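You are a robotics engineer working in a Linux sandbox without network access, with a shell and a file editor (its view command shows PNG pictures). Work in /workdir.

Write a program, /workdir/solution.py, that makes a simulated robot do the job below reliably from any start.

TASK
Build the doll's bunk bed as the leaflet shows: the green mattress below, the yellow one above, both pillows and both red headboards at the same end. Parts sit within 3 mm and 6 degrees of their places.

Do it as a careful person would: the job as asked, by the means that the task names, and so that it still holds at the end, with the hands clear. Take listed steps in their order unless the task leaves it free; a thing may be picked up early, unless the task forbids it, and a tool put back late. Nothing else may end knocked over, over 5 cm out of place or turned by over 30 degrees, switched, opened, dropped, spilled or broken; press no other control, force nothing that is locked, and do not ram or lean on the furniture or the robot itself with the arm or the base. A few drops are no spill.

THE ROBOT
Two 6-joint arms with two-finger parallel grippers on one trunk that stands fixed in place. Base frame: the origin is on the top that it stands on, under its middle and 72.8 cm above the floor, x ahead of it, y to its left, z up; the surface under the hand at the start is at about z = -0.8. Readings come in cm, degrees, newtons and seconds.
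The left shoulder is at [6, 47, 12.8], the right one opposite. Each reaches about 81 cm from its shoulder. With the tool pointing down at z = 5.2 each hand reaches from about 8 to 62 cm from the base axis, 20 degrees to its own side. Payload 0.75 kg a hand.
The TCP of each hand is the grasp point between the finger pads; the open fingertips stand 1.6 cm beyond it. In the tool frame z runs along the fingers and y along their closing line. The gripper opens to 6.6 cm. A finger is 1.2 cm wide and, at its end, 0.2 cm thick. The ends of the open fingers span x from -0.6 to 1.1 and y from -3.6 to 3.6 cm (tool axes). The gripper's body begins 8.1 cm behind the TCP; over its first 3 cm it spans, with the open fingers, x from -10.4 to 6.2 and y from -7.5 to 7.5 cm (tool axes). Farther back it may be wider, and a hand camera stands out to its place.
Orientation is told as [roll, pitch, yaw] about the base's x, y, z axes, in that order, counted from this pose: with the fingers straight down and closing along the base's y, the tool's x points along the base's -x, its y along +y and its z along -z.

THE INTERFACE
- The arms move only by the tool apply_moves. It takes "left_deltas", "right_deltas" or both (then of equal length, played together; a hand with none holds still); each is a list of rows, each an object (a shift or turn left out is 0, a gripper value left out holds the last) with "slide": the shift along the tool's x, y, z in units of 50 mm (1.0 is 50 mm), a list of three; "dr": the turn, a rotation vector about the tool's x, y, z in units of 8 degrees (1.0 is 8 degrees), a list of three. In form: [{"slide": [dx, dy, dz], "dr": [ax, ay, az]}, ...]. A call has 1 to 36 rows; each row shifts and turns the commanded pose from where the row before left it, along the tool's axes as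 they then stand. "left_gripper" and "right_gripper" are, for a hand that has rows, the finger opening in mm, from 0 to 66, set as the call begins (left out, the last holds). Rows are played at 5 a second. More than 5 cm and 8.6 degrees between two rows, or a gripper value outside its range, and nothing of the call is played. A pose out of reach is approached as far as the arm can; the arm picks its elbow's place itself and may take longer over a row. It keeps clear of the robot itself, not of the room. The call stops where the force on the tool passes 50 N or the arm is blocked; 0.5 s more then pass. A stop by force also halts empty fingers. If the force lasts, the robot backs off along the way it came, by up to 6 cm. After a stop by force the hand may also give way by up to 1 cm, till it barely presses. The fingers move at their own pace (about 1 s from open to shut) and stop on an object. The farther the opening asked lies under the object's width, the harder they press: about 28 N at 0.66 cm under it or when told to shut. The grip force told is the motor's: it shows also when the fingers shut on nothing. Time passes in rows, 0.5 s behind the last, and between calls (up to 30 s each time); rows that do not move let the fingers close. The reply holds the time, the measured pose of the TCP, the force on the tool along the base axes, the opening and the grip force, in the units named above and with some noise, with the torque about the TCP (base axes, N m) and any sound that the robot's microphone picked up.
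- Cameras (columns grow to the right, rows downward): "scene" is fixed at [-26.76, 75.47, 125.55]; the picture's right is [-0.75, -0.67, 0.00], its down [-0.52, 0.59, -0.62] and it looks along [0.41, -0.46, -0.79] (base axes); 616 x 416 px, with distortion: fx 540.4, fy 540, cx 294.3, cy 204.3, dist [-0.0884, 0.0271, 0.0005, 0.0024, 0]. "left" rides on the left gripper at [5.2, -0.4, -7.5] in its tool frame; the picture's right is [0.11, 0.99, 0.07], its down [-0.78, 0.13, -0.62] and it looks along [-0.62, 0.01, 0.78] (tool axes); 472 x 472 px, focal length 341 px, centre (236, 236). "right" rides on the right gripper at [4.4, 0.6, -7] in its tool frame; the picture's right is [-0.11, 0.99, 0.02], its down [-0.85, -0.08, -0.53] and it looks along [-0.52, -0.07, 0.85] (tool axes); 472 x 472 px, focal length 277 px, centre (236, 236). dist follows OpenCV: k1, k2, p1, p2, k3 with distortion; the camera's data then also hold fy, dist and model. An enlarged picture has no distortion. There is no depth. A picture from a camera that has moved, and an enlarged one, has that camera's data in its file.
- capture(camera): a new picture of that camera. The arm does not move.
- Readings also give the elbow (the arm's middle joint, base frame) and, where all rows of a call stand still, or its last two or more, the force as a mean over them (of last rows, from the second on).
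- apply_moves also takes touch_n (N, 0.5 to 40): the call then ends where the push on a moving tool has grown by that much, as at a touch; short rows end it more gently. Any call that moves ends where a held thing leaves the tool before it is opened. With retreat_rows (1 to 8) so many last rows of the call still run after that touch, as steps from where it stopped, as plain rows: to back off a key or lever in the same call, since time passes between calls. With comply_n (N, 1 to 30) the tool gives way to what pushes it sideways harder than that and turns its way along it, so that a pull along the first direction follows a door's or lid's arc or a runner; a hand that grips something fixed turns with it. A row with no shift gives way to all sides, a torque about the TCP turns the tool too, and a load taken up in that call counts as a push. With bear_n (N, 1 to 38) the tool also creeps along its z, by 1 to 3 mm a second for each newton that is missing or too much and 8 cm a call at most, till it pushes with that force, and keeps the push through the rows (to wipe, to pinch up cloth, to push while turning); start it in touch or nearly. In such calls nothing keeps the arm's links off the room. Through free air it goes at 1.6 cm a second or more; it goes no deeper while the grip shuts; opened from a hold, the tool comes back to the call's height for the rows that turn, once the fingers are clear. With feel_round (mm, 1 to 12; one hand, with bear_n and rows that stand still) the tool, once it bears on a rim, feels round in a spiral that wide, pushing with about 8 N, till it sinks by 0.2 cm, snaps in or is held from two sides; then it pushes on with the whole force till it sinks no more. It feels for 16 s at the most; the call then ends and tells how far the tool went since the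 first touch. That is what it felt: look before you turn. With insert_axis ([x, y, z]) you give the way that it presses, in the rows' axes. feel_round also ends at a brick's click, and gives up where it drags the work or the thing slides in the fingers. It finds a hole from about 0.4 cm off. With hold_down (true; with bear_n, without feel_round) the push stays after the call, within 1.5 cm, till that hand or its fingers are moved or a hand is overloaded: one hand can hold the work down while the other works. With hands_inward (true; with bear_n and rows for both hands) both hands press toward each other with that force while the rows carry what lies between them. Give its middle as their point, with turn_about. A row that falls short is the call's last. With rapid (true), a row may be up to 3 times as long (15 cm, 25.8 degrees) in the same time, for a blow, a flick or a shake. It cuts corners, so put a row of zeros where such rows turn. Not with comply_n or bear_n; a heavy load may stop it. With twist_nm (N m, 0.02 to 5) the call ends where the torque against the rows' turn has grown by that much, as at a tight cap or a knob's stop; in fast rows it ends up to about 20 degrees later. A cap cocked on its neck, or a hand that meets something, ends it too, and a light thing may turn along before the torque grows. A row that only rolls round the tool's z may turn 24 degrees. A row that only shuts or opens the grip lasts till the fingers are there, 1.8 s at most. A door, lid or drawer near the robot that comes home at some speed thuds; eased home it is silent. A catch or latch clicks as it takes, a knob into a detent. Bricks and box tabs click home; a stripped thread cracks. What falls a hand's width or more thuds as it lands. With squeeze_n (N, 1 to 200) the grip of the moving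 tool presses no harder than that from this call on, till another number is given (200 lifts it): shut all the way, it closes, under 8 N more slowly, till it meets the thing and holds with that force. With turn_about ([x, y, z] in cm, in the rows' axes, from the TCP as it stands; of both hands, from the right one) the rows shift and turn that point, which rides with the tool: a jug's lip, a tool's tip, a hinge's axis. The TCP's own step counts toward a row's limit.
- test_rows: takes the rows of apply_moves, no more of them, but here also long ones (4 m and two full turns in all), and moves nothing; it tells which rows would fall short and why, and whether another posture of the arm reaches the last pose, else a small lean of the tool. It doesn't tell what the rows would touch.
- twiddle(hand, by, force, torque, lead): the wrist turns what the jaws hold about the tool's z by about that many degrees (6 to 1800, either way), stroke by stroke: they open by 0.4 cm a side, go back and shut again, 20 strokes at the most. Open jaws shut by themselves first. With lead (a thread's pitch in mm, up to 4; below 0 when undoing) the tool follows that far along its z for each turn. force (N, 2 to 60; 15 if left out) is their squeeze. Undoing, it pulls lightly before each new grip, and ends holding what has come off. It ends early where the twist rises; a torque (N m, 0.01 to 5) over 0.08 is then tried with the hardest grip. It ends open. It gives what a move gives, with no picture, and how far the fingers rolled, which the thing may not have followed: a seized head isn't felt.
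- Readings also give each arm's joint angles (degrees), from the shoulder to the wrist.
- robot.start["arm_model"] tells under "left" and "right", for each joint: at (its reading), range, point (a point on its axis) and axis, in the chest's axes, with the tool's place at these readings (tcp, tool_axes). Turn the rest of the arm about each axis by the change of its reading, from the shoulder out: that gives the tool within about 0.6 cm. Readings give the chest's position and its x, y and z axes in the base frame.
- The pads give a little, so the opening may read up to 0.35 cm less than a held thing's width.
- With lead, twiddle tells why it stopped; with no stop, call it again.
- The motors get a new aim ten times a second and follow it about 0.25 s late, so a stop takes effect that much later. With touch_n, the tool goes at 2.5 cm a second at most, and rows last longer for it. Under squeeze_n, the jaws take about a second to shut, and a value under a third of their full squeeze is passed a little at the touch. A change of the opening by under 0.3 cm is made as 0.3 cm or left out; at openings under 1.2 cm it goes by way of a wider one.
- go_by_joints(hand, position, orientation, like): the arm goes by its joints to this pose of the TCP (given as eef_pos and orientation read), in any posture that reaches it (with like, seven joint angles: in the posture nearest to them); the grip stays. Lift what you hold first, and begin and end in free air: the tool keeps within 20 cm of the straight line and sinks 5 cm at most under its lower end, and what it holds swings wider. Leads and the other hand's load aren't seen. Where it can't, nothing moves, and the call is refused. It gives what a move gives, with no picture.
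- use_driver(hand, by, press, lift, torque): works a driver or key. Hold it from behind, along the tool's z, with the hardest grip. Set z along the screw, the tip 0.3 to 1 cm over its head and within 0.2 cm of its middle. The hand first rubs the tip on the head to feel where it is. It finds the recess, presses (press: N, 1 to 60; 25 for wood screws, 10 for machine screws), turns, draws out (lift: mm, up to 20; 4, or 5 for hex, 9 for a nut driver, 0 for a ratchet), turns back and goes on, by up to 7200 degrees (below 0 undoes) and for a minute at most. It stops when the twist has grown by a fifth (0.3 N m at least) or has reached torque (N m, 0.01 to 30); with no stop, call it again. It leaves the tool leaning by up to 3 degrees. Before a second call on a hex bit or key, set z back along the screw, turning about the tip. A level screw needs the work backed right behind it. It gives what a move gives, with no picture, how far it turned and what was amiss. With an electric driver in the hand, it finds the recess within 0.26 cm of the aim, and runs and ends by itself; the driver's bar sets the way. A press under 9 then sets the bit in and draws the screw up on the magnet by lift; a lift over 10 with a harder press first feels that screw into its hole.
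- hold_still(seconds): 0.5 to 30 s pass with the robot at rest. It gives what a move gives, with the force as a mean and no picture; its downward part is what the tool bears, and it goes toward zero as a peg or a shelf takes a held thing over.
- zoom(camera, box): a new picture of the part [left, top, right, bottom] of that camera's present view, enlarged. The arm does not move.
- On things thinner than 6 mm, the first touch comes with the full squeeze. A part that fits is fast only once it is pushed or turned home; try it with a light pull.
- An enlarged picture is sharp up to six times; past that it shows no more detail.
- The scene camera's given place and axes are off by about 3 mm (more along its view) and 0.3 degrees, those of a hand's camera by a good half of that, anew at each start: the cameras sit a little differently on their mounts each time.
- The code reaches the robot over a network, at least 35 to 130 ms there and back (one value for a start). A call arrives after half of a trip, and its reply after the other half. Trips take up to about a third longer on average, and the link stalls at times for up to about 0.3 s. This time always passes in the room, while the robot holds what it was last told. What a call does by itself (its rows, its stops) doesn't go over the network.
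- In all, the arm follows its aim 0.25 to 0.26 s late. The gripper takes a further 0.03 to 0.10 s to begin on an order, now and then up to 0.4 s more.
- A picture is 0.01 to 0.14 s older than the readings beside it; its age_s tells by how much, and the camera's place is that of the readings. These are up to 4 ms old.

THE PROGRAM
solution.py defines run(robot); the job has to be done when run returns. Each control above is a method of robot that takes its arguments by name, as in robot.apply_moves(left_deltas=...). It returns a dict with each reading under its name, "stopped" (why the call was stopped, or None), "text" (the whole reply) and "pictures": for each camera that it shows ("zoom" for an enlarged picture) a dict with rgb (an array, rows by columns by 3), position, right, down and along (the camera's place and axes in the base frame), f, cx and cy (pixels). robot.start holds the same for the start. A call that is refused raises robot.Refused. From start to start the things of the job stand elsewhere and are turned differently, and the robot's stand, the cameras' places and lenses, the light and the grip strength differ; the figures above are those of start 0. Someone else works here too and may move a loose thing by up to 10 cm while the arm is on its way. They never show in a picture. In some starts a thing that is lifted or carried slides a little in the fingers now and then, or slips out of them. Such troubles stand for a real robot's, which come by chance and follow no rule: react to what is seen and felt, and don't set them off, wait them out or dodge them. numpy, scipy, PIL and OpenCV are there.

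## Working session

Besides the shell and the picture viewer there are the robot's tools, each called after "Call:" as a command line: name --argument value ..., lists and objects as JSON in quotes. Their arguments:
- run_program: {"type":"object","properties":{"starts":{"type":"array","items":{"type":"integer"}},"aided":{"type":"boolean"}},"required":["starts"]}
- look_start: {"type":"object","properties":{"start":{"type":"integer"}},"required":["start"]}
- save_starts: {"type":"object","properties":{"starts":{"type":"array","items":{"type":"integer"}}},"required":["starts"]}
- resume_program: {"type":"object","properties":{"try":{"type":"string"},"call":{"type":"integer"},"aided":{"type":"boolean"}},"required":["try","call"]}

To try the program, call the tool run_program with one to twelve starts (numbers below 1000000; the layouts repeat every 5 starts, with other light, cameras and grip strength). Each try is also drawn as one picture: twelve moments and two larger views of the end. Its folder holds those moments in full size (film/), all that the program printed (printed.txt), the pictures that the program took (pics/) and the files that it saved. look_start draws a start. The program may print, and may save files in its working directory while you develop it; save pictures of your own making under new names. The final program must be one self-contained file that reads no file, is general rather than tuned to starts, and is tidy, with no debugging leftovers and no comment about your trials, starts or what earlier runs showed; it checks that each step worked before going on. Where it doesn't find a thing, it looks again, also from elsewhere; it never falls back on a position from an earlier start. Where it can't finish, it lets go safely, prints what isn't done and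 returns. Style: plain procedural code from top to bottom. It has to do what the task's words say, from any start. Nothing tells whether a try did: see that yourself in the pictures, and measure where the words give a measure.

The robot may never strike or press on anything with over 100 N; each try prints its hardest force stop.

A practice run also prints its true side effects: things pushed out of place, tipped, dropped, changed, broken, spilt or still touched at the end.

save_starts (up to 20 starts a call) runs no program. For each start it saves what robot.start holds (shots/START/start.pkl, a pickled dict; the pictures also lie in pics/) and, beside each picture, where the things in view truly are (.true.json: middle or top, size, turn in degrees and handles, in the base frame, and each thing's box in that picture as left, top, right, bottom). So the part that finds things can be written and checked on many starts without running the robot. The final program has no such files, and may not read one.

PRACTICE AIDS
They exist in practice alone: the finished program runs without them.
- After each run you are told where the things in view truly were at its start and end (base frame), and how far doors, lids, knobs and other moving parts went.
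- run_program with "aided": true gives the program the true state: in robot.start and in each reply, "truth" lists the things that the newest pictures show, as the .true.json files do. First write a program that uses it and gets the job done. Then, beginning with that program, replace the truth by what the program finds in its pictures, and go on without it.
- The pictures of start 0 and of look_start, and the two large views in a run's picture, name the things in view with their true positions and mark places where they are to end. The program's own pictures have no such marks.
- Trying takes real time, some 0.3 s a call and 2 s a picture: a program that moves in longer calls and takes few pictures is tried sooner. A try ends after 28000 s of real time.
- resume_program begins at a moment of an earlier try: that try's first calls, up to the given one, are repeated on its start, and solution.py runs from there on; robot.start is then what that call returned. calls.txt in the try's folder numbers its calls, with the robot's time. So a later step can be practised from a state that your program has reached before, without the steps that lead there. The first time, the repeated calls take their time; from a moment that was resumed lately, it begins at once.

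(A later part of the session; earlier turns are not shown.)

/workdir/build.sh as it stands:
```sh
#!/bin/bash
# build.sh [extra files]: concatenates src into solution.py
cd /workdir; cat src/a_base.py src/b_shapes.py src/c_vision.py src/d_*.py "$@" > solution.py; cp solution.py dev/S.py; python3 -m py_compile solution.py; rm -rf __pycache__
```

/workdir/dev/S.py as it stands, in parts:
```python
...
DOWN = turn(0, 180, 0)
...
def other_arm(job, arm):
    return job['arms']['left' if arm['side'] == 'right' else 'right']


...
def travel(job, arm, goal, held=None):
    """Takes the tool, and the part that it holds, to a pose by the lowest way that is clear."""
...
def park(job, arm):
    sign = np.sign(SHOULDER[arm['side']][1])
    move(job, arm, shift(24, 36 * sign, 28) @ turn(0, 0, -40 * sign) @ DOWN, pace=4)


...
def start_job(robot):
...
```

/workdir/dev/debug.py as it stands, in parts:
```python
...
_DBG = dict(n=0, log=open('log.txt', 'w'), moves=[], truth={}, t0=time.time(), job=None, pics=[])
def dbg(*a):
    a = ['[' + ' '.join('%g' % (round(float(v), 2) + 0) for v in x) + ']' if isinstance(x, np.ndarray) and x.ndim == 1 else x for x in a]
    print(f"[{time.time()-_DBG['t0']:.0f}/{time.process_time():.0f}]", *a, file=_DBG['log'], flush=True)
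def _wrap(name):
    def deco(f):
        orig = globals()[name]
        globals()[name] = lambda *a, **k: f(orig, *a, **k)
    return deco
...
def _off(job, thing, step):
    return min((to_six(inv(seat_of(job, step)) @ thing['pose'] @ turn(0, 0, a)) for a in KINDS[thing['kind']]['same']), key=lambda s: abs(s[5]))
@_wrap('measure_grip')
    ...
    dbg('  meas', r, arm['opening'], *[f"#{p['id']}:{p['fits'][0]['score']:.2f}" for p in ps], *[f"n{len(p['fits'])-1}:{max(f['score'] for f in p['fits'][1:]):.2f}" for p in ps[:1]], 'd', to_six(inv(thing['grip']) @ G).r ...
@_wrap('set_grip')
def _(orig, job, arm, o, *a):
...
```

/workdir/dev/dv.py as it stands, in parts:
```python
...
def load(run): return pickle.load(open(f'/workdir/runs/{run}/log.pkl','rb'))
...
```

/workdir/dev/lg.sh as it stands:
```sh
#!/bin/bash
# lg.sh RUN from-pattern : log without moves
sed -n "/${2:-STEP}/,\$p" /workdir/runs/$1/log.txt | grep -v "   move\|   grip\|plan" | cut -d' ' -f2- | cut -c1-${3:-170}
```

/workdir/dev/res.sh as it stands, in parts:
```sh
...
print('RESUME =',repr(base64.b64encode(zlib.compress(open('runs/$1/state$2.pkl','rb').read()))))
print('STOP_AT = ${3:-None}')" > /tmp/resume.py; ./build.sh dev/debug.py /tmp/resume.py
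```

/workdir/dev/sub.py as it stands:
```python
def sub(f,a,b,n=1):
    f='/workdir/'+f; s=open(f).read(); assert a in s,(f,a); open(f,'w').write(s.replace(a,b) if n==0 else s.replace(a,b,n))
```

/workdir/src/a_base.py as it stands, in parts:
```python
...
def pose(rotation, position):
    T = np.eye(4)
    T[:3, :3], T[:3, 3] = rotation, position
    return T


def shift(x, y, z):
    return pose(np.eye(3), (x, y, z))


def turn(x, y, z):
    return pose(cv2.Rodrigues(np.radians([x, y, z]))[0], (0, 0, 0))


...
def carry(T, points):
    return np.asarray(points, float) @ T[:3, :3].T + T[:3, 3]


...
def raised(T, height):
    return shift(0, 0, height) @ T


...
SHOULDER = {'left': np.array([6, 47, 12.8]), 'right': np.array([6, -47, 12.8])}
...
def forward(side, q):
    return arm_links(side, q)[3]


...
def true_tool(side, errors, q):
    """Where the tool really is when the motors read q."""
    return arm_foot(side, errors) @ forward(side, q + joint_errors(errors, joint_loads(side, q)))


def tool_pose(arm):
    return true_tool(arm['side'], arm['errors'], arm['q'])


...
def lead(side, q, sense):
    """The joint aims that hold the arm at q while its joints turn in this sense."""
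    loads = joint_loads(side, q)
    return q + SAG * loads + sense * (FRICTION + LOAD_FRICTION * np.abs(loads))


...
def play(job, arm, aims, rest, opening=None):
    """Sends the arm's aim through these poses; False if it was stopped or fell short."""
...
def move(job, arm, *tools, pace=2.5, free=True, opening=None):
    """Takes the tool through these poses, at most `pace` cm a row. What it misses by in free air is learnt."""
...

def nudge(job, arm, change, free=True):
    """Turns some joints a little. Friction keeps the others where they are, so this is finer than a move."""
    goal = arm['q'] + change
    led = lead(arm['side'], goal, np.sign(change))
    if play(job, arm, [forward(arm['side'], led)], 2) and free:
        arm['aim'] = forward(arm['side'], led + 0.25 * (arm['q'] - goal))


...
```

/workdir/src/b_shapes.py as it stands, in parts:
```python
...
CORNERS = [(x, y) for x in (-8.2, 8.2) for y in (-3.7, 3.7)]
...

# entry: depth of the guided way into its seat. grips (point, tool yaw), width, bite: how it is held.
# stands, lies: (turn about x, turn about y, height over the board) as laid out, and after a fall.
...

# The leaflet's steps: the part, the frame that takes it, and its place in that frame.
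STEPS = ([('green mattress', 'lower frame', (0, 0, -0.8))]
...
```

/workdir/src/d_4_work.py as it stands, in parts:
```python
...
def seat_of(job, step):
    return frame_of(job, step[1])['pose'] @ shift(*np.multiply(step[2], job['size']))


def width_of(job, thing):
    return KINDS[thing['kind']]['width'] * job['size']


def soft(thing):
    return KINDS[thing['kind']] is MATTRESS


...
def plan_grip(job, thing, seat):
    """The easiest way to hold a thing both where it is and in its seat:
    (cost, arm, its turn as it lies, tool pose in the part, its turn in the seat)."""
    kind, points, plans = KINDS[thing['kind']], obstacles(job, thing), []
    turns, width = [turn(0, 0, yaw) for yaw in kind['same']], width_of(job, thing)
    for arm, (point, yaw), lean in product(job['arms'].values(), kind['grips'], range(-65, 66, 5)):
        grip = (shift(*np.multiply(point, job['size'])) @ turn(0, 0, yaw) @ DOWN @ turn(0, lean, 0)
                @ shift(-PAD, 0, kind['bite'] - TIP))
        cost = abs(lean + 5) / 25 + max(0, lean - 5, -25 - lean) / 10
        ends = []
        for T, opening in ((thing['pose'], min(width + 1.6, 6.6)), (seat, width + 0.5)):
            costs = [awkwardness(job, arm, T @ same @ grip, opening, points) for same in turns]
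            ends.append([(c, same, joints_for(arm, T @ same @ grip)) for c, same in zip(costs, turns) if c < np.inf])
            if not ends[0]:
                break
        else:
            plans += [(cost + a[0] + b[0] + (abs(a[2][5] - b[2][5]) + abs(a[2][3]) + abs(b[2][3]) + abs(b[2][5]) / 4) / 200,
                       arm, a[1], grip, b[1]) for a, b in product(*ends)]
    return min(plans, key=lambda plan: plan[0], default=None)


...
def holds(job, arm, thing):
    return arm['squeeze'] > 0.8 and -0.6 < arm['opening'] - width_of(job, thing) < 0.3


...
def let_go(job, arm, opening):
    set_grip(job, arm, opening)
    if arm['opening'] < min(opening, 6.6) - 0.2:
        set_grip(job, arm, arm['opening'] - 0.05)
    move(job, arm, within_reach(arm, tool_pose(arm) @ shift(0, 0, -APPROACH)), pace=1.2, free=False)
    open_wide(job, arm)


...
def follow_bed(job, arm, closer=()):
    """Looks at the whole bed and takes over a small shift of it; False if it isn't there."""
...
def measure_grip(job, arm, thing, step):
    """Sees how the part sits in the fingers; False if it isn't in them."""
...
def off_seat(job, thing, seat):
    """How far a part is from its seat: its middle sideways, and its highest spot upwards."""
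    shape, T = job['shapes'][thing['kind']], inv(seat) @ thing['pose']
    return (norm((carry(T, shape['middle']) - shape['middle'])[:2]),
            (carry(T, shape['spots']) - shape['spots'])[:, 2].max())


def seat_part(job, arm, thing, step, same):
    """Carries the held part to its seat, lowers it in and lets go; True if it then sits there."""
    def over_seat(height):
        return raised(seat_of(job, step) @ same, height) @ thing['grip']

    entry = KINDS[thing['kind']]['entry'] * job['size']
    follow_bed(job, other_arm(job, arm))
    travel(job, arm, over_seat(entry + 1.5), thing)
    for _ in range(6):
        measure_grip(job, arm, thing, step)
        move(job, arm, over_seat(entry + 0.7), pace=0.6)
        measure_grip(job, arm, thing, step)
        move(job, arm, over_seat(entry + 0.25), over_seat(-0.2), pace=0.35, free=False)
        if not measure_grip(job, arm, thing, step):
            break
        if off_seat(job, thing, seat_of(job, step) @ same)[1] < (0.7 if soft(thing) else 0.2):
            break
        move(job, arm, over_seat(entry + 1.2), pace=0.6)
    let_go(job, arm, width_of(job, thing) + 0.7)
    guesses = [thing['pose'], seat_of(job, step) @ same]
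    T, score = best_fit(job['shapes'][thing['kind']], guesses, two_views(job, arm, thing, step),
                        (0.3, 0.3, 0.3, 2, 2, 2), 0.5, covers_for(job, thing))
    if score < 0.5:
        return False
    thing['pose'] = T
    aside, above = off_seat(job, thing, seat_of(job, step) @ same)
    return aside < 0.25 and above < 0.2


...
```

```bash
cd /workdir && cat > /tmp/a.py <<'EOF'
import pickle,numpy as np
np.set_printoptions(suppress=True,linewidth=200,precision=2)
L=pickle.load(open('/workdir/runs/021_start3/log.pkl','rb'))
for l in L: print(l[0][0],len(l[2]),l[3][:3],(l[4]-l[3])[:2],round(l[4][2],2))
for l in L:
    S=l[2]
    for a,b in zip(S,S[1:]):
        if (np.sign(a[0])==np.sign(b[0])).all() and np.abs(a[1]).max()<.01: print(b[0],b[1])
EOF
python3 /tmp/a.py; ls runs/005_start2 runs/006_start2 runs/007_start2; head -c 1500 runs/007_start2/printed.txt
```

```text
l 15 [-0.   -0.05  0.24] [-0.01 -0.04] -0.22
l 3 [-0.02  0.03  0.72] [ 0.01 -0.06] 0.01
l 5 [-0.02 -0.    0.19] [-0.02  0.11] -0.34
l 4 [-0.01  0.01  0.26] [ 0.02 -0.05] -0.14
l 11 [0.01 0.   0.18] [-0.02  0.02] -0.32
l 1 [-0.01 -0.02  0.2 ] [-0.06  0.01] -0.11
l 15 [-0.02  0.18  0.64] [ 0.05 -0.05] -0.29
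l 3 [-0.01  0.01  0.03] [ 0.03 -0.01] -0.16
l 0 [-0.02  0.01  0.18] [-0.01  0.  ] -0.27
l 12 [ 0.01 -0.01  0.42] [ 0.04 -0.01] -0.52
l 8 [-0.01 -0.02  0.4 ] [0.   0.02] -0.06
l 12 [-0.    0.01  0.4 ] [ 0.01 -0.01] -0.19
l 15 [ 0.04 -0.11 -0.09] [-0.02  0.01] -0.15
l 15 [-0.07  0.12  0.55] [-0.22 -0.09] -0.39
l 15 [-0.04  0.15  0.23] [ 0. -0.] -0.29
l 3 [-0.01 -0.01  0.37] [-0.   -0.03] -0.24
r 7 [-0.01  0.    0.65] [-0.04 -0.05] -0.01
r 5 [ 0.01 -0.02  0.98] [0.01 0.08] -0.4
r 1 [-0.01  0.01  0.48] [-0.04 -0.03] -0.38
r 15 [0.06 0.17 0.66] [-0.04 -0.02] -0.07
r 3 [-0.   -0.02  0.41] [0.   0.03] -0.37
r 1 [0.01 0.01 0.42] [-0.01 -0.02] -0.06
r 1 [0.02 0.01 0.35] [ 0.   -0.01] -0.28
r 11 [-0.01  0.01  0.68] [-0.03  0.05] -0.36
r 3 [ 0.01 -0.01  0.35] [ 0. -0.] -0.22
r 15 [0.01 0.01 0.29] [-0.05  0.02] -0.45
r 11 [ 0.02 -0.    0.46] [-0.18 -0.03] 0.07
r 14 [ 0.02 -0.01  0.35] [-0.    0.01] -0.06
r 15 [0.02 0.03 0.15] [0.03 0.04] -0.0
r 4 [-0.01 -0.02  0.27] [0.01 0.08] -0.19
r 1 [ 0.   -0.01  0.35] [-0.01  0.01] -0.28
r 4 [-0.   -0.02  0.29] [-0.02  0.04] -0.23
[ 0.    0.    0.    0.   -0.09  0.  ] [0. 0. 0. 0. 0. 0.]
[ 0.    0.    0.    0.   -0.09  0.  ] [0. 0. 0. 0. 0. 0.]
[ 0.    0.    0.    0.   -0.09  0.  ] [-0.05 -0.03  0.02  0.03 -0.27 -0.06]
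[0.   0.   0.   0.08 0.   0.  ] [-0.    0.04  0.04  0.   -0.08 -0.01]
[0.   0.   0.   0.07 0.   0.  ] [0. 0. 0. 0. 0. 0.]
[0.   0.   0.   0.07 0.   0.  ] [-0.03 -0.04  0.08  0.18 -0.13 -0.07]
[ 0.    0.    0.   -0.15 -0.22  0.  ] [0. 0. 0. 0. 0. 0.]
[ 0.    0.    0.   -0.15 -0.22  0.  ] [ 0.01 -0.07 -0.11 -0.3  -0.03  0.04]
[0.   0.   0.   0.   0.22 0.  ] [0. 0. 0. 0. 0. 0.]
[0.   0.   0.   0.   0.22 0.  ] [0. 0. 0. 0. 0. 0.]
[0.   0.   0.   0.   0.22 0.  ] [0. 0. 0. 0. 0. 0.]
[0.   0.   0.   0.   0.22 0.  ] [-0.02 -0.05  0.12  0.09  0.54 -0.03]
[ 0.    0.    0.    0.   -0.16  0.  ] [-0.05 -0.07 -0.04  0.05 -0.08 -0.04]
[ 0.    0.    0.    0.   -0.08  0.  ] [0. 0. 0. 0. 0. 0.]
[ 0.    0.    0.    0.   -0.08  0.  ] [0. 0. 0. 0. 0. 0.]
[ 0.    0.    0.    0.   -0.08  0.  ] [ 0.05 -0.02  0.04  0.   -0.02  0.05]
[-0.03  0.    0.    0.   -0.1   0.  ] [0. 0. 0. 0. 0. 0.]
[-0.03  0.    0.    0.   -0.1   0.  ] [-0.    0.03 -0.04 -0.    0.02 -0.  ]
[-0.03  0.    0.    0.   -0.07  0.  ] [0. 0. 0. 0. 0. 0.]
[-0.03  0.    0.    0.   -0.07  0.  ] [ 0.01 -0.02 -0.11 -0.07  0.    0.02]
[ 0.    0.    0.   -0.12  0.15  0.  ] [ 0.   -0.01  0.01 -0.   -0.01  0.1 ]
[ 0.    0.    0.    0.   -0.07  0.  ] [0. 0. 0. 0. 0. 0.]
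[ 0.    0.    0.    0.   -0.07  0.  ] [0. 0. 0. 0. 0. 0.]
[ 0.    0.    0.    0.   -0.07  0.  ] [0. 0. 0. 0. 0. 0.]
[ 0.    0.    0.    0.   -0.07  0.  ] [0. 0. 0. 0. 0. 0.]
[ 0.    0.    0.    0.   -0.07  0.  ] [0. 0. 0. 0. 0. 0.]
[ 0.    0.    0.    0.   -0.07  0.  ] [ 0.04  0.04 -0.07 -0.1   0.02  0.05]
[ 0.    0.    0.   -0.17  0.1   0.  ] [0. 0. 0. 0. 0. 0.]
[ 0.    0.    0.   -0.17  0.1   0.  ] [-0.04  0.06  0.2   0.09  0.04 -0.08]
[ 0.    0.    0.   -0.14 -0.18  0.  ] [ 0.03 -0.05  0.08 -0.37 -0.24  0.09]
[ 0.    0.    0.    0.12 -0.24  0.  ] [-0.    0.04  0.12  0.03 -0.8   0.08]
[-0.04  0.    0.    0.    0.08  0.  ] [0. 0. 0. 0. 0. 0.]
[-0.04  0.    0.    0.    0.08  0.  ] [0. 0. 0. 0. 0. 0.]
[-0.04  0.    0.    0.    0.08  0.  ] [0. 0. 0. 0. 0. 0.]
[-0.04  0.    0.    0.    0.08  0.  ] [ 0.   -0.02  0.03  0.   -0.01  0.  ]
[ 0.    0.    0.    0.   -0.13  0.  ] [-0.    0.03 -0.43  0.02 -0.    0.03]
[0.   0.   0.   0.   0.33 0.  ] [-0.   -0.05  0.11  0.05  0.64 -0.01]
[-0.04  0.    0.    0.    0.06  0.  ] [-0.1  -0.03  0.11 -0.   -0.08  0.01]
[ 0.    0.    0.    0.   -0.14  0.  ] [0. 0. 0. 0. 0. 0.]
[ 0.    0.    0.    0.   -0.14  0.  ] [-0.01  0.02 -0.05 -0.    0.04  0.09]
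[ 0.    0.    0.    0.   -0.13  0.  ] [-0.   -0.06 -0.18  0.01 -0.48 -0.02]
[0.   0.   0.   0.   0.54 0.  ] [0. 0. 0. 0. 0. 0.]
[ 0.   0.   0.   0.  -0.1  0. ] [-0.02 -0.01 -0.05  0.04 -0.04 -0.03]
[ 0.    0.    0.    0.   -0.15  0.  ] [ 0.    0.02 -0.04  0.    0.01  0.  ]
[ 0.    0.    0.    0.   -0.12  0.  ] [0. 0. 0. 0. 0. 0.]
[ 0.    0.    0.    0.   -0.12  0.  ] [0. 0. 0. 0. 0. 0.]
[ 0.    0.    0.    0.   -0.12  0.  ] [-0.   -0.01  0.03  0.16 -0.54 -0.03]
[0.11 0.   0.   0.   0.   0.  ] [ 0.12  0.05 -0.11 -0.06  0.13  0.03]
[0.   0.   0.   0.16 0.   0.  ] [0. 0. 0. 0. 0. 0.]
[0.   0.   0.   0.16 0.   0.  ] [0. 0. 0. 0. 0. 0.]
[0.   0.   0.   0.16 0.   0.  ] [ 0.04  0.13 -0.25  0.32 -0.06  0.02]
[0.06 0.   0.   0.   0.   0.  ] [ 0.1  -0.    0.06  0.   -0.05  0.11]
[-0.04  0.    0.    0.    0.    0.  ] [0. 0. 0. 0. 0. 0.]
[-0.04  0.    0.    0.    0.    0.  ] [0. 0. 0. 0. 0. 0.]
[-0.04  0.    0.    0.    0.    0.  ] [0. 0. 0. 0. 0. 0.]
[-0.04  0.    0.    0.    0.    0.  ] [0. 0. 0. 0. 0. 0.]
[-0.04  0.    0.    0.    0.    0.  ] [-0.06 -0.01  0.05  0.   -0.04  0.04]
[ 0.    0.    0.   -0.15  0.    0.  ] [ 0.   -0.    0.19  0.02 -0.06 -0.09]
[ 0.    0.    0.   -0.17 -0.18  0.  ] [ 0.04  0.01  0.23 -0.46 -0.48  0.06]
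[ 0.    0.    0.    0.06 -0.32  0.  ] [0. 0. 0. 0. 0. 0.]
[ 0.    0.    0.    0.06 -0.32  0.  ] [ 0.    0.07 -0.12  0.16 -0.46  0.06]
[0.   0.   0.   0.   0.06 0.  ] [-0.    0.    0.02 -0.01  0.18 -0.  ]
[-0.06  0.    0.    0.   -0.26  0.  ] [-0.02  0.01 -0.01 -0.08 -0.2   0.19]
runs/005_start2:
calls.txt
film
film.png
log.pkl
pics
printed.txt
solution.py

runs/006_start2:
calls.txt
film
film.png
pics
printed.txt
solution.py

runs/007_start2:
calls.txt
film
film.png
log.pkl
pics
printed.txt
solution.py
```

```bash
cd /workdir && cat > dev/exp_fine.py <<'EOF'

import pickle
def run(robot):
    job = start_job(robot); log = []
    class R:
        def apply_moves(self, **k):
            r = robot.apply_moves(**k); log.append((tag, k, {a: b for a, b in r.items() if a not in ('pictures', 'truth')}, job['arms']['right']['aim'])); return r
    job['robot'] = R(); tag = 'park'
    log.append(('start', {}, {a: b for a, b in robot.start.items() if a not in ('pictures', 'truth')}, None))
    for arm in job['arms'].values(): park(job, arm)
    arm = job['arms']['right']; H = shift(22, -1, 18) @ turn(0, 0, 17) @ DOWN @ turn(0, -5, 0)
    move(job, arm, raised(H, 8), H)
    for k, name in ((0, 'x'), (1, 'y'), (2, 'z'), (5, 'yaw'), (3, 'roll')):
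        def step(n):
            d = np.eye(6)[k] * n * (0.02 if k < 3 else 0.05) * (-1 if k == 2 else 1); A = arm['aim']
            play(job, arm, [pose(turn(*d[3:])[:3, :3] @ A[:3, :3], A[:3, 3] + d[:3])], 0)
        tag = 'pre'; step(70); step(0)
        tag = name
        for i in range(36): step(1)
    pickle.dump(log, open('log.pkl', 'wb'))
EOF
./build.sh dev/exp_fine.py
```

```text
(no output)
```

Call:
run_program --starts '[3]'

```text
start 3: the program ran to its end; ended at 163 s after 193 calls; force stops 0; side effects: none; picture: runs/022_start3/film.png
truly, at the start (base frame, cm): bed post middle [40.6, 27.5, 5.7], turned 180.0 degrees; bed post middle [40.3, 23.8, 5.7], turned 103.0 degrees; bed post middle [40.1, 20.0, 5.7], turned -134.0 degrees; bed post middle [39.9, 16.2, 5.7], turned -3.0 degrees; upper bunk frame middle [33.2, 21.2, 3.0], turned 93.0 degrees; bed slat middle [18.7, -14.7, 1.8], turned 87.0 degrees; bed slat middle [18.4, -19.4, 1.8], turned -93.0 degrees; bed slat middle [16.8, -24.6, 1.8], turned -82.0 degrees; green mattress middle [20.4, 23.0, 2.0], turned -93.0 degrees; yellow mattress middle [21.0, -32.3, 2.0], turned -3.0 degrees; guard rail middle [31.7, -18.8, 3.0], turned 87.0 degrees; bunk ladder middle [31.9, -30.6, 7.8], turned -93.0 degrees; lower bunk frame middle [22.9, 0.7, 3.6], turned -93.0 degrees; blue work board middle [30.0, 0.3, 1.4], turned -93.0 degrees; leaflet middle [58.9, 37.1, 13.2], turned -93.0 degrees; toy crane jib middle [72.2, -4.5, 14.4], turned to 0.0 degrees (shut 0.0, open 90.0)
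truly, at the end (base frame, cm): bed post middle [40.6, 27.5, 5.7], turned 180.0 degrees; bed post middle [40.3, 23.8, 5.7], turned 103.0 degrees; bed post middle [40.1, 20.0, 5.7], turned -134.0 degrees; bed post middle [39.9, 16.2, 5.7], turned -3.0 degrees; upper bunk frame middle [33.2, 21.2, 3.0], turned 93.0 degrees; bed slat middle [18.7, -14.7, 1.8], turned 87.0 degrees; bed slat middle [18.4, -19.4, 1.8], turned -93.0 degrees; bed slat middle [16.8, -24.6, 1.8], turned -82.0 degrees; green mattress middle [20.4, 23.0, 2.0], turned -93.0 degrees; yellow mattress middle [21.0, -32.3, 2.0], turned -3.0 degrees; guard rail middle [31.7, -18.8, 3.0], turned 87.0 degrees; lower bunk frame middle [22.9, 0.7, 3.6], turned -93.0 degrees; blue work board middle [30.0, 0.3, 1.4], turned -93.0 degrees; leaflet middle [58.9, 37.1, 13.2], turned -93.0 degrees
truly, parts that move: toy crane jib turns from 0 (shut) to 90 (open) degrees: 0 at the start, 0 to 0 on the way, 0 at the end
```

```bash
cd /workdir && cat > /tmp/a.py <<'EOF'
import pickle,numpy as np
np.set_printoptions(suppress=True,linewidth=250,precision=2)
L=pickle.load(open('/workdir/runs/022_start3/log.pkl','rb'))
for t in('x','y','z','yaw','roll'):
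    I=[i for i,l in enumerate(L) if l[0]==t];I=[I[0]-1]+I
    P=np.array([np.r_[np.array(L[i][2]['right_eef_pos'])*100,np.array(L[i][2]['right_orientation'])*10] for i in I])
    print(t)
    for r in np.diff(P,axis=0).T: print(''.join('%3d'%round(v) if round(v) else '  .' for v in r))
EOF
python3 /tmp/a.py
```

```text
x
  6  5  5  .  .  .  .  .  .  .  5  .  6 -2  2  4  . 13  .  .  .  3  .  .  2  .  4  1  2  .  2 12  .  .  1  .
  1  5 -2  .  .  . -1  1  .  . -3 -1 -4  2  7 -2  . -4  .  .  . -1  .  . -2  . -2  .  .  . -1 -3  .  .  . -1
  6 12  .  .  .  .  .  .  .  .  1  . 19  5 16  .  . -1  .  .  .  .  .  .  3  .  .  .  6  1  .  .  .  .  .  .
  .  1  .  .  .  .  .  .  .  .  .  .  .  .  2  .  .  .  .  .  .  .  .  .  .  .  .  .  .  .  .  .  .  .  .  .
  . -1  .  .  .  .  .  .  .  .  .  .  .  1 -2  .  .  .  .  .  .  1  .  .  .  .  .  . -1  .  .  .  .  .  .  .
  .  .  .  .  .  .  .  .  .  .  .  .  .  .  .  .  .  .  .  .  .  .  .  .  .  .  .  .  .  .  .  .  .  .  .  .
y
  .  .  2  .  3 -5  .  .  2  .  .  2 -7  2  1  .  .  .  .  1  1  1  .  .  3  1  . -1  .  .  .  1  .  4  2  .
  .  .  4  3  7  7  .  .  5  .  .  5  5  5  1  .  .  .  .  3  .  4  .  . 11  2  .  1  .  .  .  3  .  9  9  .
  .  . 14 -5 -8  5  .  .  2 -1  . -8 -3  . 11  .  .  .  .  7  .  .  .  .  2 -1  .-10  .  .  .  2  .  2  .  .
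  .  .  .  .  .  .  .  .  .  .  . -1  1  .  .  .  .  .  .  .  .  .  .  .  .  .  . -1  .  .  .  1  .  .  .  .
  .  .  .  .  .  .  .  .  .  .  .  1  . -1  1  .  .  .  .  .  .  .  .  .  .  .  .  .  .  .  .  .  .  .  .  .
  .  . -1  .  .  1  .  . -1  .  .  1  . -1  .  .  .  .  .  .  .  .  .  .  .  .  .  .  .  .  .  .  .  .  .  .
z
 -1  .  .  .  .  .  .  .  .  .  .  .  .  .  .  4  .  1 -2  .  .  .  1  .  . -4  .  .  1  .  .  .  .  2  .  .
  1  .  .  .  .  .  .  .  .  .  .  .  2  .  .  6  .  4 -2 -1  .  .  3  .  .-10  .  .  2  .  .  .  .  2  .  .
-22 -1  .  . -4  .  .  .  .  .  .  .  .  .  .  1  .  1-14 -1  .  . -1 -1  .-24  .  . -1  .  .  .  . -5  .  .
 -1  .  .  .  .  .  .  .  .  .  .  .  .  .  .  2  .  1 -1  .  .  .  1  .  . -3  .  .  1  .  .  .  .  .  .  .
  .  .  .  .  .  .  .  .  .  .  .  .  .  .  . -1  . -1  1  .  .  . -1  .  .  2  .  .  .  .  .  .  . -1  .  .
  .  .  .  .  1  .  . -1  .  .  .  .  .  .  .  .  .  .  1  .  .  .  .  .  .  .  .  .  .  . -1  .  .  .  .  .
yaw
  4  . -1  .  .  .  .  .  .  1  2  .  .  1  .  .  .  .  .  4  .  .  .  . -7  .  5  3  1  .  3  .  .  .  .  .
 -2  . -2  .  .  1  .  .  . -1  7  .  .  1  .  .  .  .  . -1  .  .  .  .  2  . -2 -1  .  . -1  .  .  .  .  .
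  .  . -4 -1  .  .  .  .  .-10 -3  .  .-12  .  .  .  .  .  .  .  .  .  . -1  .  . -1  .  .  1  .  .  .  .  .
 -1  . -1  .  .  .  .  .  .  .  1  .  .  .  .  .  .  .  . -1  .  .  .  .  2  .  .  .  .  . -1  .  .  .  .  .
 -1  .  .  1  . -1  .  .  .  1 -1 -1  .  .  .  .  .  .  .  .  .  .  .  .  2  .  .  .  .  . -1  .  .  .  .  .
  3  .  .  .  1  .  .  .  .  .  4  .  .  .  .  .  .  .  .  3  .  .  .  .  4  .  .  .  .  .  2  .  .  1  .  .
roll
 10  .  .  3 -2 -1  .  .  .  1  1 -5  .  1  2  .  1  .  .  .  2 -3  .  .  1  .  . -4  .  .  1  . -1  4  .  .
 -6  .  .  4 -3 -3  .  .  .  3  . -2  .  . -1  .  2  .  .  .  .  4  .  .  1  .  . -2 -1  .  6  . -2 -1 -2  .
  3  .  . -1 -2  1  .  .  .  .  .  3  .  .  .  .  3  .  .  .  1  .  .  .  1  .  . -7  .  . -9  .  2 -1  2  .
  .  .  .  3  .  1  .  .  .  .  .  1  1  .  .  .  3  .  .  .  .  2  .  .  .  .  .  1  .  .  3  1  .  .  .  .
  1  .  . -3  .  .  .  .  . -1  .  .  .  .  .  . -3  .  .  .  .  1  .  . -1  .  .  .  .  . -2  .  .  .  .  .
  .  .  . -1  .  1  .  .  . -1  .  .  .  .  .  .  .  .  .  .  .  .  .  .  .  .  . -2  .  .  . -1  .  .  .  .
```

```bash
cd /workdir
python3 - <<'EOF'
import sys,re; sys.path.insert(0,'dev')
from sub import sub
sub('src/a_base.py','''def nudge(job, arm, change, free=True):
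    """Turns some joints a little. Friction keeps the others where they are, so this is finer than a move."""
    goal = arm['q'] + change
    led = lead(arm['side'], goal, np.sign(change))
    if play(job, arm, [forward(arm['side'], led)], 2) and free:
        arm['aim'] = forward(arm['side'], led + 0.25 * (arm['q'] - goal))
''','''def sunk(arm, depth):
    """The joints after the shoulder alone has lowered the tool by so much."""
    return arm['q'] + (0, np.degrees(depth / norm(tool_pose(arm)[:2, 3] - SHOULDER[arm['side']][:2])), 0, 0, 0, 0)


def sink(job, arm, depth):
    """Lowers the tool by the shoulder. Friction holds the other joints, so it strays less than in a move."""
    goal = sunk(arm, depth)
    play(job, arm, [forward(arm['side'], lead(arm['side'], goal, np.sign(goal - arm['q'])))], 2)
''')
s=open('src/b_shapes.py').read()
a=s.index('# entry:');b=s.index("# The leaflet's steps")
s=s[:a]+'''# gates: heights over its seat at which it meets a narrow place. keys: the points that must pass there,
# play: their room along x and y, probe: how far it is pushed into a gate before it counts as stuck.
# grips (point, tool yaw), width, bite: how it is held. same: turns that leave it the same.
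# stands, lies: (turn about x, turn about y, height over the board) as laid out, and after a fall.
# holder: how deep it stands in one.
ONE_WAY, TWO_WAYS = [np.eye(4)], [np.eye(4), turn(0, 0, 180)]
MATTRESS = {'gates': [0.8], 'keys': [(7.3, 0, 0), (-7.3, 0, 0)], 'play': (0.2, 0.15), 'probe': 0,
            'grips': [((0.2, 0, 1.45), 180), ((0.2, 0, 1.45), 0)], 'width': 5.7, 'bite': 0.4, 'same': ONE_WAY,
            'stands': [(0, 0, 0)], 'lies': [], 'holder': 0}
KINDS = {
    'lower frame': {'same': ONE_WAY, 'stands': [(0, 0, 3.2)], 'lies': [], 'holder': 0},
    'green mattress': MATTRESS,
    'yellow mattress': MATTRESS,
    'upper frame': {'gates': [1.2], 'keys': [(x, y, -2) for x, y in CORNERS], 'play': (0.14, 0.14), 'probe': 0,
                    'grips': [((0, y, -0.65), yaw) for y in (3.7, -3.7) for yaw in (180, 0)], 'width': 1.4,
                    'bite': 0.65, 'same': ONE_WAY, 'stands': [(0, 0, 2)], 'lies': [], 'holder': 0},
    'ladder': {'gates': [1.1], 'keys': [(1.3, -1.08, -1.1), (-1.3, -1.08, -1.1)], 'play': (0.07, 0.07), 'probe': 0.55,
               'grips': [((0, 0, 1.5), -90), ((0, 0, 1.5), 90)], 'width': 3.7, 'bite': 0.7, 'same': ONE_WAY,
               'stands': [(2.5, 0, 12.45), (-2.5, 0, 12.45)], 'lies': [(-90, 0, 0.3), (84, 0, 1.5)], 'holder': 2.3},
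    'guard rail': {'gates': [1.1], 'keys': [(3, 0, -1.1), (-3, 0, -1.1)], 'play': (0.07, 0.07), 'probe': 0.55,
                   'grips': [((0, 0, 2.15), 0)], 'width': 1.0, 'bite': 0.65, 'same': TWO_WAYS,
                   'stands': [(0, 0, 1.6)], 'lies': [(90, 0, 0.5), (-90, 0, 0.5)], 'holder': 1.6},
    'post': {'gates': [1.2], 'keys': [(0, 0, -4.7)], 'play': (0.12, 0.12), 'probe': 0,
             'grips': [((0, 0, 2.3), 0)], 'width': 1.4, 'bite': 1.2,
             'same': [turn(0, 0, yaw) @ turn(flip, 0, 0) for flip in (0, 180) for yaw in range(0, 360, 20)],
             'stands': [(0, 0, 5.2)], 'lies': [(0, 90, 0.7)], 'holder': 1.5},
    'slat': {'gates': [1.6, 0.48], 'keys': [(x, y, -0.4) for x in (-0.9, 0.9) for y in (-2.95, 2.95)],
             'play': (0.1, 0.06), 'probe': 0.55, 'grips': [((0, 0, 0.05), 90)], 'width': 1.8, 'bite': 0.3,
             'same': TWO_WAYS, 'stands': [(0, 0, 1.1), (0, 0, 0.4)], 'lies': [(0, 90, 0.9)], 'holder': 0}}

'''+s[b:]
open('src/b_shapes.py','w').write(s)
sub('src/d_4_work.py',"turns, width = [turn(0, 0, yaw) for yaw in kind['same']], width_of(job, thing)","turns, width = kind['same'], width_of(job, thing)")
s=open('src/d_4_work.py').read()
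a=s.index('def seat_part');b=s.index("    let_go(job, arm, width_of(job, thing) + 0.7)")
s=s[:a]+'''def key_offsets(job, arm, thing, seat, q):
    """Where the held part's keys are from their seated places, with the arm's joints at q."""
    keys = np.multiply(KINDS[thing['kind']]['keys'], job['size'])
    return carry(inv(seat) @ true_tool(arm['side'], arm['errors'], q) @ inv(thing['grip']), keys) - keys


def ease_in(job, arm, thing, seat):
    """Lines the held part up just over its seat and feels its way in; False if it got stuck."""
    def heights():
        return key_offsets(job, arm, thing, seat, arm['q'])[:, 2]

    kind = KINDS[thing['kind']]
    gates, seated = np.multiply(kind['gates'], job['size']), seat @ thing['grip']
    for allowed in np.arange(0.6, 1.7, 0.1):
        move(job, arm, raised(seated, gates[0] + 1), raised(seated, gates[0] + 0.35), pace=0.6)
        aside = key_offsets(job, arm, thing, seat, sunk(arm, heights().mean() - gates[0]))[:, :2]
        if not holds(job, arm, thing) or norm(aside / kind['play'], axis=1).max() < allowed:
            break
    for gate in gates:
        sink(job, arm, heights().mean() - gate + (kind['probe'] or 0.5))
        if kind['probe'] and heights().mean() > gate - 0.25:
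            return False
    return move(job, arm, raised(seated, -0.25), pace=0.35, free=False)


def seat_part(job, arm, thing, step, same):
    """Carries the held part to its seat, lowers it in and lets go; True if it then sits there."""
    def over_seat(height):
        return raised(seat_of(job, step) @ same, KINDS[thing['kind']]['gates'][0] + height) @ thing['grip']

    follow_bed(job, other_arm(job, arm))
    travel(job, arm, over_seat(1.5), thing)
    measure_grip(job, arm, thing, step)
    for _ in range(12):
        move(job, arm, over_seat(1.2), over_seat(0.6), pace=0.6)
        if not measure_grip(job, arm, thing, step):
            break
        if ease_in(job, arm, thing, seat_of(job, step) @ same):
            if not measure_grip(job, arm, thing, step):
                break
            if off_seat(job, thing, seat_of(job, step) @ same)[1] < (0.7 if soft(thing) else 0.2):
                break
'''+s[b:]
open('src/d_4_work.py','w').write(s)
sub('dev/debug.py',"thing['pose'] @ turn(0, 0, a)) for a in KINDS[thing['kind']]['same']), key=lambda s: abs(s[5]))","thing['pose'] @ a) for a in KINDS[thing['kind']]['same']), key=lambda s: norm(s[3:]))")
sub('dev/debug.py',"@_wrap('set_grip')","""@_wrap('ease_in')
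def _(orig, job, arm, thing, seat, *a):
    n = len(_DBG['moves']); _DBG['ease'] = (thing, seat, []); r = orig(job, arm, thing, seat, *a)
    dbg('  ease', r, 'draws', len(_DBG['moves']) - n, *_DBG['ease'][2]); _DBG['ease'] = None; return r
@_wrap('sink')
def _(orig, job, arm, depth):
    e = _DBG.get('ease')
    if e and not e[2]: e[2].append(key_offsets(job, arm, e[0], e[1], arm['q']).mean(0))
    orig(job, arm, depth)
    if e: e[2].append(key_offsets(job, arm, e[0], e[1], arm['q']).mean(0))
@_wrap('set_grip')""")
EOF
./build.sh dev/debug.py
```

```text
(no output)
```

Call:
run_program --starts '[0,3,4,6]'

```text
start 0: the program ran to its end; ended at 902 s after 572 calls; force stops 0; side effects: none; picture: runs/023_start0/film.png
truly, at the start (base frame, cm): bed post middle [39.1, 31.5, 4.9], turned 72.0 degrees; bed post middle [39.4, 27.8, 4.9], turned 76.0 degrees; bed post middle [39.8, 24.1, 4.9], turned 6.0 degrees; bed post middle [40.1, 20.3, 4.9], turned -174.0 degrees; upper bunk frame middle [30.9, 23.9, 2.3], turned -95.0 degrees; bed slat middle [23.9, -13.3, 1.1], turned 90.0 degrees; bed slat middle [24.3, -17.9, 1.1], turned -55.0 degrees; bed slat middle [24.8, -22.6, 1.1], turned -85.0 degrees; green mattress middle [20.0, 24.1, 1.3], turned -85.0 degrees; yellow mattress middle [28.8, -30.3, 1.3], turned 5.0 degrees; guard rail middle [37.3, -15.3, 2.3], turned 95.0 degrees; bunk ladder middle [39.3, -26.9, 7.0], turned -85.0 degrees; lower bunk frame middle [25.8, 2.5, 2.9], turned -85.0 degrees; blue work board middle [32.8, 3.1, 0.6], turned -85.0 degrees; leaflet middle [55.8, 43.9, 12.5], turned -85.0 degrees
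truly, at the end (base frame, cm): bed post middle [29.8, -4.8, 6.4], turned 25.0 degrees; bed post middle [22.8, -5.4, 6.4], turned 21.0 degrees; bed post middle [28.4, 10.6, 6.4], turned -19.0 degrees; bed post middle [21.5, 10.0, 6.4], turned 161.0 degrees; upper bunk frame middle [25.7, 2.6, 12.1], turned -85.0 degrees; green mattress middle [25.7, 2.4, 3.6], turned -85.0 degrees; yellow mattress middle [25.7, 2.8, 12.2], turned -85.0 degrees; guard rail middle [22.0, 4.8, 12.4], turned 96.0 degrees; bunk ladder middle [22.2, -2.0, 7.0], turned -85.0 degrees; lower bunk frame middle [25.6, 2.6, 2.9], turned -85.0 degrees; blue work board middle [32.8, 3.1, 0.6], turned -85.0 degrees
truly, parts that move: toy crane skip slides from 0 (shut) to 150 (open) mm: -0 at the start, -0 to -0 on the way, -0 at the end

start 3: the program ran to its end; ended at 402 s after 224 calls; force stops 0; side effects: none; picture: runs/023_start3/film.png
truly, at the start (base frame, cm): bed post middle [40.6, 27.5, 5.7], turned 180.0 degrees; bed post middle [40.3, 23.8, 5.7], turned 103.0 degrees; bed post middle [40.1, 20.0, 5.7], turned -134.0 degrees; bed post middle [39.9, 16.2, 5.7], turned -3.0 degrees; upper bunk frame middle [33.2, 21.2, 3.0], turned 93.0 degrees; bed slat middle [18.7, -14.7, 1.8], turned 87.0 degrees; bed slat middle [18.4, -19.4, 1.8], turned -93.0 degrees; bed slat middle [16.8, -24.6, 1.8], turned -82.0 degrees; green mattress middle [20.4, 23.0, 2.0], turned -93.0 degrees; yellow mattress middle [21.0, -32.3, 2.0], turned -3.0 degrees; guard rail middle [31.7, -18.8, 3.0], turned 87.0 degrees; bunk ladder middle [31.9, -30.6, 7.8], turned -93.0 degrees; lower bunk frame middle [22.9, 0.7, 3.6], turned -93.0 degrees; blue work board middle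 [30.0, 0.3, 1.4], turned -93.0 degrees; leaflet middle [58.9, 37.1, 13.2], turned -93.0 degrees; toy crane jib middle [72.2, -4.5, 14.4], turned to 0.0 degrees (shut 0.0, open 90.0)
truly, at the end (base frame, cm): bed post middle [26.0, -7.3, 7.2], turned 139.0 degrees; bed post middle [26.9, 8.2, 7.2], turned 70.0 degrees; bed post middle [19.9, 8.6, 7.2], turned -169.0 degrees; bed post middle [19.0, -6.9, 7.2], turned -34.0 degrees; upper bunk frame middle [33.8, 21.3, 3.0], turned 93.0 degrees; bed slat middle [18.7, -14.7, 1.8], turned 87.0 degrees; bed slat middle [18.4, -19.4, 1.8], turned -93.0 degrees; bed slat middle [16.8, -24.6, 1.8], turned -82.0 degrees; green mattress middle [23.0, 0.6, 4.3], turned -93.0 degrees; yellow mattress middle [21.0, -32.3, 2.0], turned -3.0 degrees; guard rail middle [31.7, -18.8, 3.0], turned 87.0 degrees; bunk ladder middle [31.9, -30.6, 7.8], turned -93.0 degrees; lower bunk frame middle [22.9, 0.7, 3.6], turned -93.0 degrees; blue work board middle [30.0, 0.3, 1.4], turned -93.0 degrees
truly, parts that move: toy crane jib turns from 0 (shut) to 90 (open) degrees: 0 at the start, 0 to 0 on the way, 0 at the end
Not done: upper frame

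start 4: the program ran to its end; ended at 882 s after 557 calls; force stops 0; side effects: none; picture: runs/023_start4/film.png
truly, at the start (base frame, cm): bed post middle [41.8, 31.2, 5.1], turned -72.0 degrees; bed post middle [41.8, 27.3, 5.1], turned 115.0 degrees; bed post middle [41.7, 23.5, 5.1], turned 89.0 degrees; bed post middle [41.7, 19.6, 5.1], turned 108.0 degrees; upper bunk frame middle [32.5, 27.3, 2.4], turned 86.0 degrees; bed slat middle [21.6, -12.8, 1.2], turned 89.0 degrees; bed slat middle [21.1, -16.9, 1.2], turned -87.0 degrees; bed slat middle [21.4, -22.4, 1.2], turned -91.0 degrees; green mattress middle [21.6, 25.7, 1.4], turned -91.0 degrees; yellow mattress middle [24.7, -30.6, 1.4], turned -1.0 degrees; guard rail middle [35.0, -16.4, 2.4], turned 89.0 degrees; bunk ladder middle [35.7, -28.4, 7.3], turned -91.0 degrees; lower bunk frame middle [25.1, 3.0, 3.0], turned -91.0 degrees; blue work board middle [32.3, 2.9, 0.7], turned -91.0 degrees; leaflet middle [59.5, 41.1, 12.5], turned -91.0 degrees; toy crane jib middle [76.2, 1.2, 13.7], turned to 0.0 degrees (shut 0.0, open 90.0)
truly, at the end (base frame, cm): bed post middle [28.8, 10.9, 6.6], turned -109.0 degrees; bed post middle [21.6, -4.8, 6.6], turned 65.0 degrees; bed post middle [21.7, 11.0, 6.6], turned 59.0 degrees; bed post middle [28.7, -4.9, 6.6], turned 97.0 degrees; upper bunk frame middle [25.2, 3.1, 12.4], turned -91.0 degrees; green mattress middle [25.2, 2.9, 3.7], turned -90.0 degrees; yellow mattress middle [25.2, 3.0, 12.6], turned -91.0 degrees; guard rail middle [21.7, 5.6, 12.8], turned 89.0 degrees; bunk ladder middle [21.2, -1.3, 7.3], turned -90.0 degrees; lower bunk frame middle [25.2, 3.0, 3.0], turned -91.0 degrees; blue work board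 middle [32.3, 2.9, 0.7], turned -91.0 degrees
truly, parts that move: toy crane jib turns from 0 (shut) to 90 (open) degrees: 0 at the start, 0 to 0 on the way, 0 at the end; toy crane crank turns from 0 (shut) to 720 (open) degrees: -0 at the start, -0 to -0 on the way, -0 at the end

start 6: the program ran to its end; ended at 1767 s after 999 calls; force stops 0; side effects: none; picture: runs/023_start6/film.png
truly, at the start (base frame, cm): bed post middle [42.7, 25.9, 5.2], turned -1.0 degrees; bed post middle [42.4, 22.1, 5.2], turned 104.0 degrees; bed post middle [42.1, 18.2, 5.2], turned -67.0 degrees; bed post middle [41.8, 14.4, 5.2], turned -43.0 degrees; upper bunk frame middle [33.8, 21.0, 2.5], turned 84.0 degrees; bed slat middle [19.5, -16.7, 1.3], turned -95.0 degrees; bed slat middle [19.1, -21.5, 1.3], turned 85.0 degrees; bed slat middle [18.7, -26.3, 1.3], turned 85.0 degrees; green mattress middle [22.1, 21.8, 1.5], turned -95.0 degrees; yellow mattress middle [21.5, -34.8, 1.5], turned -5.0 degrees; guard rail middle [32.7, -21.2, 2.5], turned 85.0 degrees; bunk ladder middle [32.7, -33.3, 7.4], turned -95.0 degrees; lower bunk frame middle [24.1, -1.1, 3.1], turned -95.0 degrees; blue work board middle [31.4, -1.7, 0.8], turned -95.0 degrees; leaflet middle [61.0, 34.6, 12.6], turned -95.0 degrees
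truly, at the end (base frame, cm): bed post middle [27.2, -9.3, 6.8], turned -18.0 degrees; bed post middle [20.0, -8.8, 6.8], turned 69.0 degrees; bed post middle [28.4, 6.5, 6.8], turned -76.0 degrees; bed post middle [21.3, 7.0, 6.8], turned -70.0 degrees; upper bunk frame middle [24.2, -1.1, 12.6], turned -95.0 degrees; green mattress middle [24.1, -1.1, 3.8], turned -95.0 degrees; yellow mattress middle [24.3, -1.2, 12.7], turned -95.0 degrees; guard rail middle [20.9, 1.7, 12.9], turned 85.0 degrees; bunk ladder middle [19.9, -5.1, 7.4], turned -96.0 degrees; lower bunk frame middle [24.2, -1.2, 3.1], turned -95.0 degrees; blue work board middle [31.4, -1.7, 0.8], turned -95.0 degrees
truly, parts that move: toy crane skip slides from 0 (shut) to 150 (open) mm: -0 at the start, -0 to -0 on the way, -0 at the end
Not done: ladder
```

```bash
cd /workdir; grep -h "ease\|STEP\|SEAT\|PICK\|!!" runs/023_start0/log.txt | cut -c1-150 | cut -d' ' -f2-; tail -1 runs/023_start0/log.txt | cut -c1-30; echo; dev/lg.sh 023_start3 "STEP ('upper"
```

```text
STEP ('green mattress', 'lower frame', (0, 0, -0.8)) call 45
PICK green mattress True 5.25
  ease True draws 4 [-0.07 -0.03 1.11] [0.06 -0.01 0.22]
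SEAT green mattress True #49:0.88,0.91,0.90 #50:0.88 [-0.18 0.01 -0.08 -0.05 -0.1 -0.11]
STEP ('post', 'lower frame', (-8.2, -3.7, 3.6)) call 96
PICK post True 1.17
  ease True draws 2 [-0.07 -0.04 0.86] [-0.1 -0.09 0.77]
  ease True draws 4 [-0.03 0 1.22] [-0.06 -0.01 1.12]
SEAT post True #69:0.86,0.93,0.93 #70:0.86 [-0.06 0.01 0.03 0.2 0.11 0.15]
STEP ('post', 'lower frame', (-8.2, 3.7, 3.6)) call 138
PICK post True 1.17
  ease True draws 3 [0 0.08 1.13] [-0.08 0.04 0.65]
SEAT post True #83:0.89,0.92,0.92 #84:0.89 [-0.03 0.04 0.03 0.12 0.29 0.13]
STEP ('post', 'lower frame', (8.2, -3.7, 3.6)) call 167
PICK post True 1.18
  ease True draws 5 [0.12 0.03 1.52] [-0.09 -0.04 0.64]
SEAT post True #97:0.89,0.89,0.89 #98:0.89 [-0.06 -0.03 0.04 -0.09 -0.19 -0.07]
STEP ('post', 'lower frame', (8.2, 3.7, 3.6)) call 197
PICK post True 1.18
  ease True draws 4 [0.09 0.03 1.51] [-0.11 -0.03 0.6]
SEAT post True #111:0.86,0.91,0.89 #112:0.86 [0.01 -0.01 0.06 -0.17 -0.84 -0.17]
STEP ('upper frame', 'lower frame', (0, 0, 9.2)) call 226
PICK upper frame True 1.26
  ease True draws 2 [-0.04 0.04 1.51] [0 0.03 0.5]
SEAT upper frame True #125:0.86,0.60,0.60 #126:0.86 [0.02 -0.03 -0.05 0.26 0.08 0.04]
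STEP ('slat', 'upper frame', (5, 0, -1.2)) call 253
PICK slat True 1.58
  ease False draws 2 [0.04 0 2.45] [-0.09 -0.04 0.55] [-0.22 -0.01 0.55]
  ease False draws 5 [0.05 -0.03 1.81] [0.05 -0.04 0.93] [0.09 0.15 0.42]
  ease True draws 4 [0 -0.01 1.94] [-0.06 0.02 0.93] [-0.07 -0.01 0.02]
SEAT slat True #145:0.77,0.92,0.92 #146:0.77 [-0.01 -0.14 -0.06 0.74 -0.91 0.03]
STEP ('slat', 'upper frame', (0, 0, -1.2)) call 303
PICK slat True 1.58
  ease False draws 5 [-0.03 0.04 1.81] [0.05 0.09 0.85] [0.08 0.1 0.42]
  ease True draws 3 [0.02 -0.02 1.6] [0.11 -0.01 0.7] [0.07 0.01 0.06]
SEAT slat True #162:0.80,0.82,0.82 #163:0.80 [0.04 0.05 -0.01 -0.29 -0.76 0.4]
STEP ('slat', 'upper frame', (-5, 0, -1.2)) call 344
PICK slat True 1.58
  ease True draws 7 [0.06 -0.03 1.95] [-0.01 -0.01 0.93] [-0.07 0.03 0.09]
SEAT slat True #176:0.83,0.81,0.82 #177:0.83 [0.06 -0.07 0.01 0.04 -0.87 0.09]
STEP ('yellow mattress', 'upper frame', (0, 0, -0.8)) call 378
PICK yellow mattress True 5.22
  ease True draws 2 [-0.02 -0.03 1.12] [-0.01 0 0.31]
SEAT yellow mattress True #190:0.87,0.68,0.68 #191:0.87 [0.12 0 -0.08 0.14 -0.05 -0.46]
STEP ('guard rail', 'upper frame', (2.6, 3.7, 0)) call 405
PICK guard rail True 0.83
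  ease False draws 7 [-0.04 0 1.16] [0.07 -0.07 1.05]
  ease False draws 3 [-0.02 0 1.48] [0.07 -0.05 1.11]
  ease False draws 9 [0.02 -0.01 1.18] [0.12 -0.07 1.18]
  ease False draws 1 [0.01 -0.02 1.25] [0.04 -0.04 1.11]
  ease False draws 5 [0.02 0.01 1.19] [0.14 -0.04 1.14]
  ease False draws 2 [0.04 0.03 1.53] [0 0.03 1.1]
  ease False draws 3 [0.05 0.01 1.54] [0.31 -0.06 1.09]
  ease False draws 5 [0.04 0.03 1.28] [0.16 0.06 1.09]
  ease False draws 3 [0.05 0.01 1.45] [0 0.03 1]
  ease False draws 1 [0.04 0 1.17] [0 0.02 1]
  ease True draws 8 [-0.05 0 1.18] [-0.15 0 0.68]
SEAT guard rail True #234:0.82,0.81,0.83 #235:0.82 [0.04 -0.01 0 -0.24 0.29 0.45]
STEP ('ladder', 'upper frame', (-4.5, 4.78, 0)) call 528
PICK ladder True 3.38
  ease False draws 7 [0.04 0.04 1.29] [0.04 0.03 1.08]
  ease True draws 5 [0.04 0.02 1.39] [-0.03 0.04 0.3]
SEAT ladder True #251:0.83,0.84,0.84 #252:0.83 [-0.02 0.01 0.01 -0.52 0.32 -0.09]
[946/77]     move r [20.4 -2.4

STEP ('upper frame', 'lower frame', (0, 0, 9.2)) call 212
  look True #110:0.80 [0.08 -0.11 0.02 0.33 0.1 0.17]
!! stopped in row 10 (left hand): the held thing left the tool; the commanded pose is now the measured one ['t: 387.5', "left joints allow a turn about the tool's z of: [
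PICK upper frame False 0.0
  look False #111:0.34 [0 0 0 0 0 0]
PICK upper frame False 6.6
```

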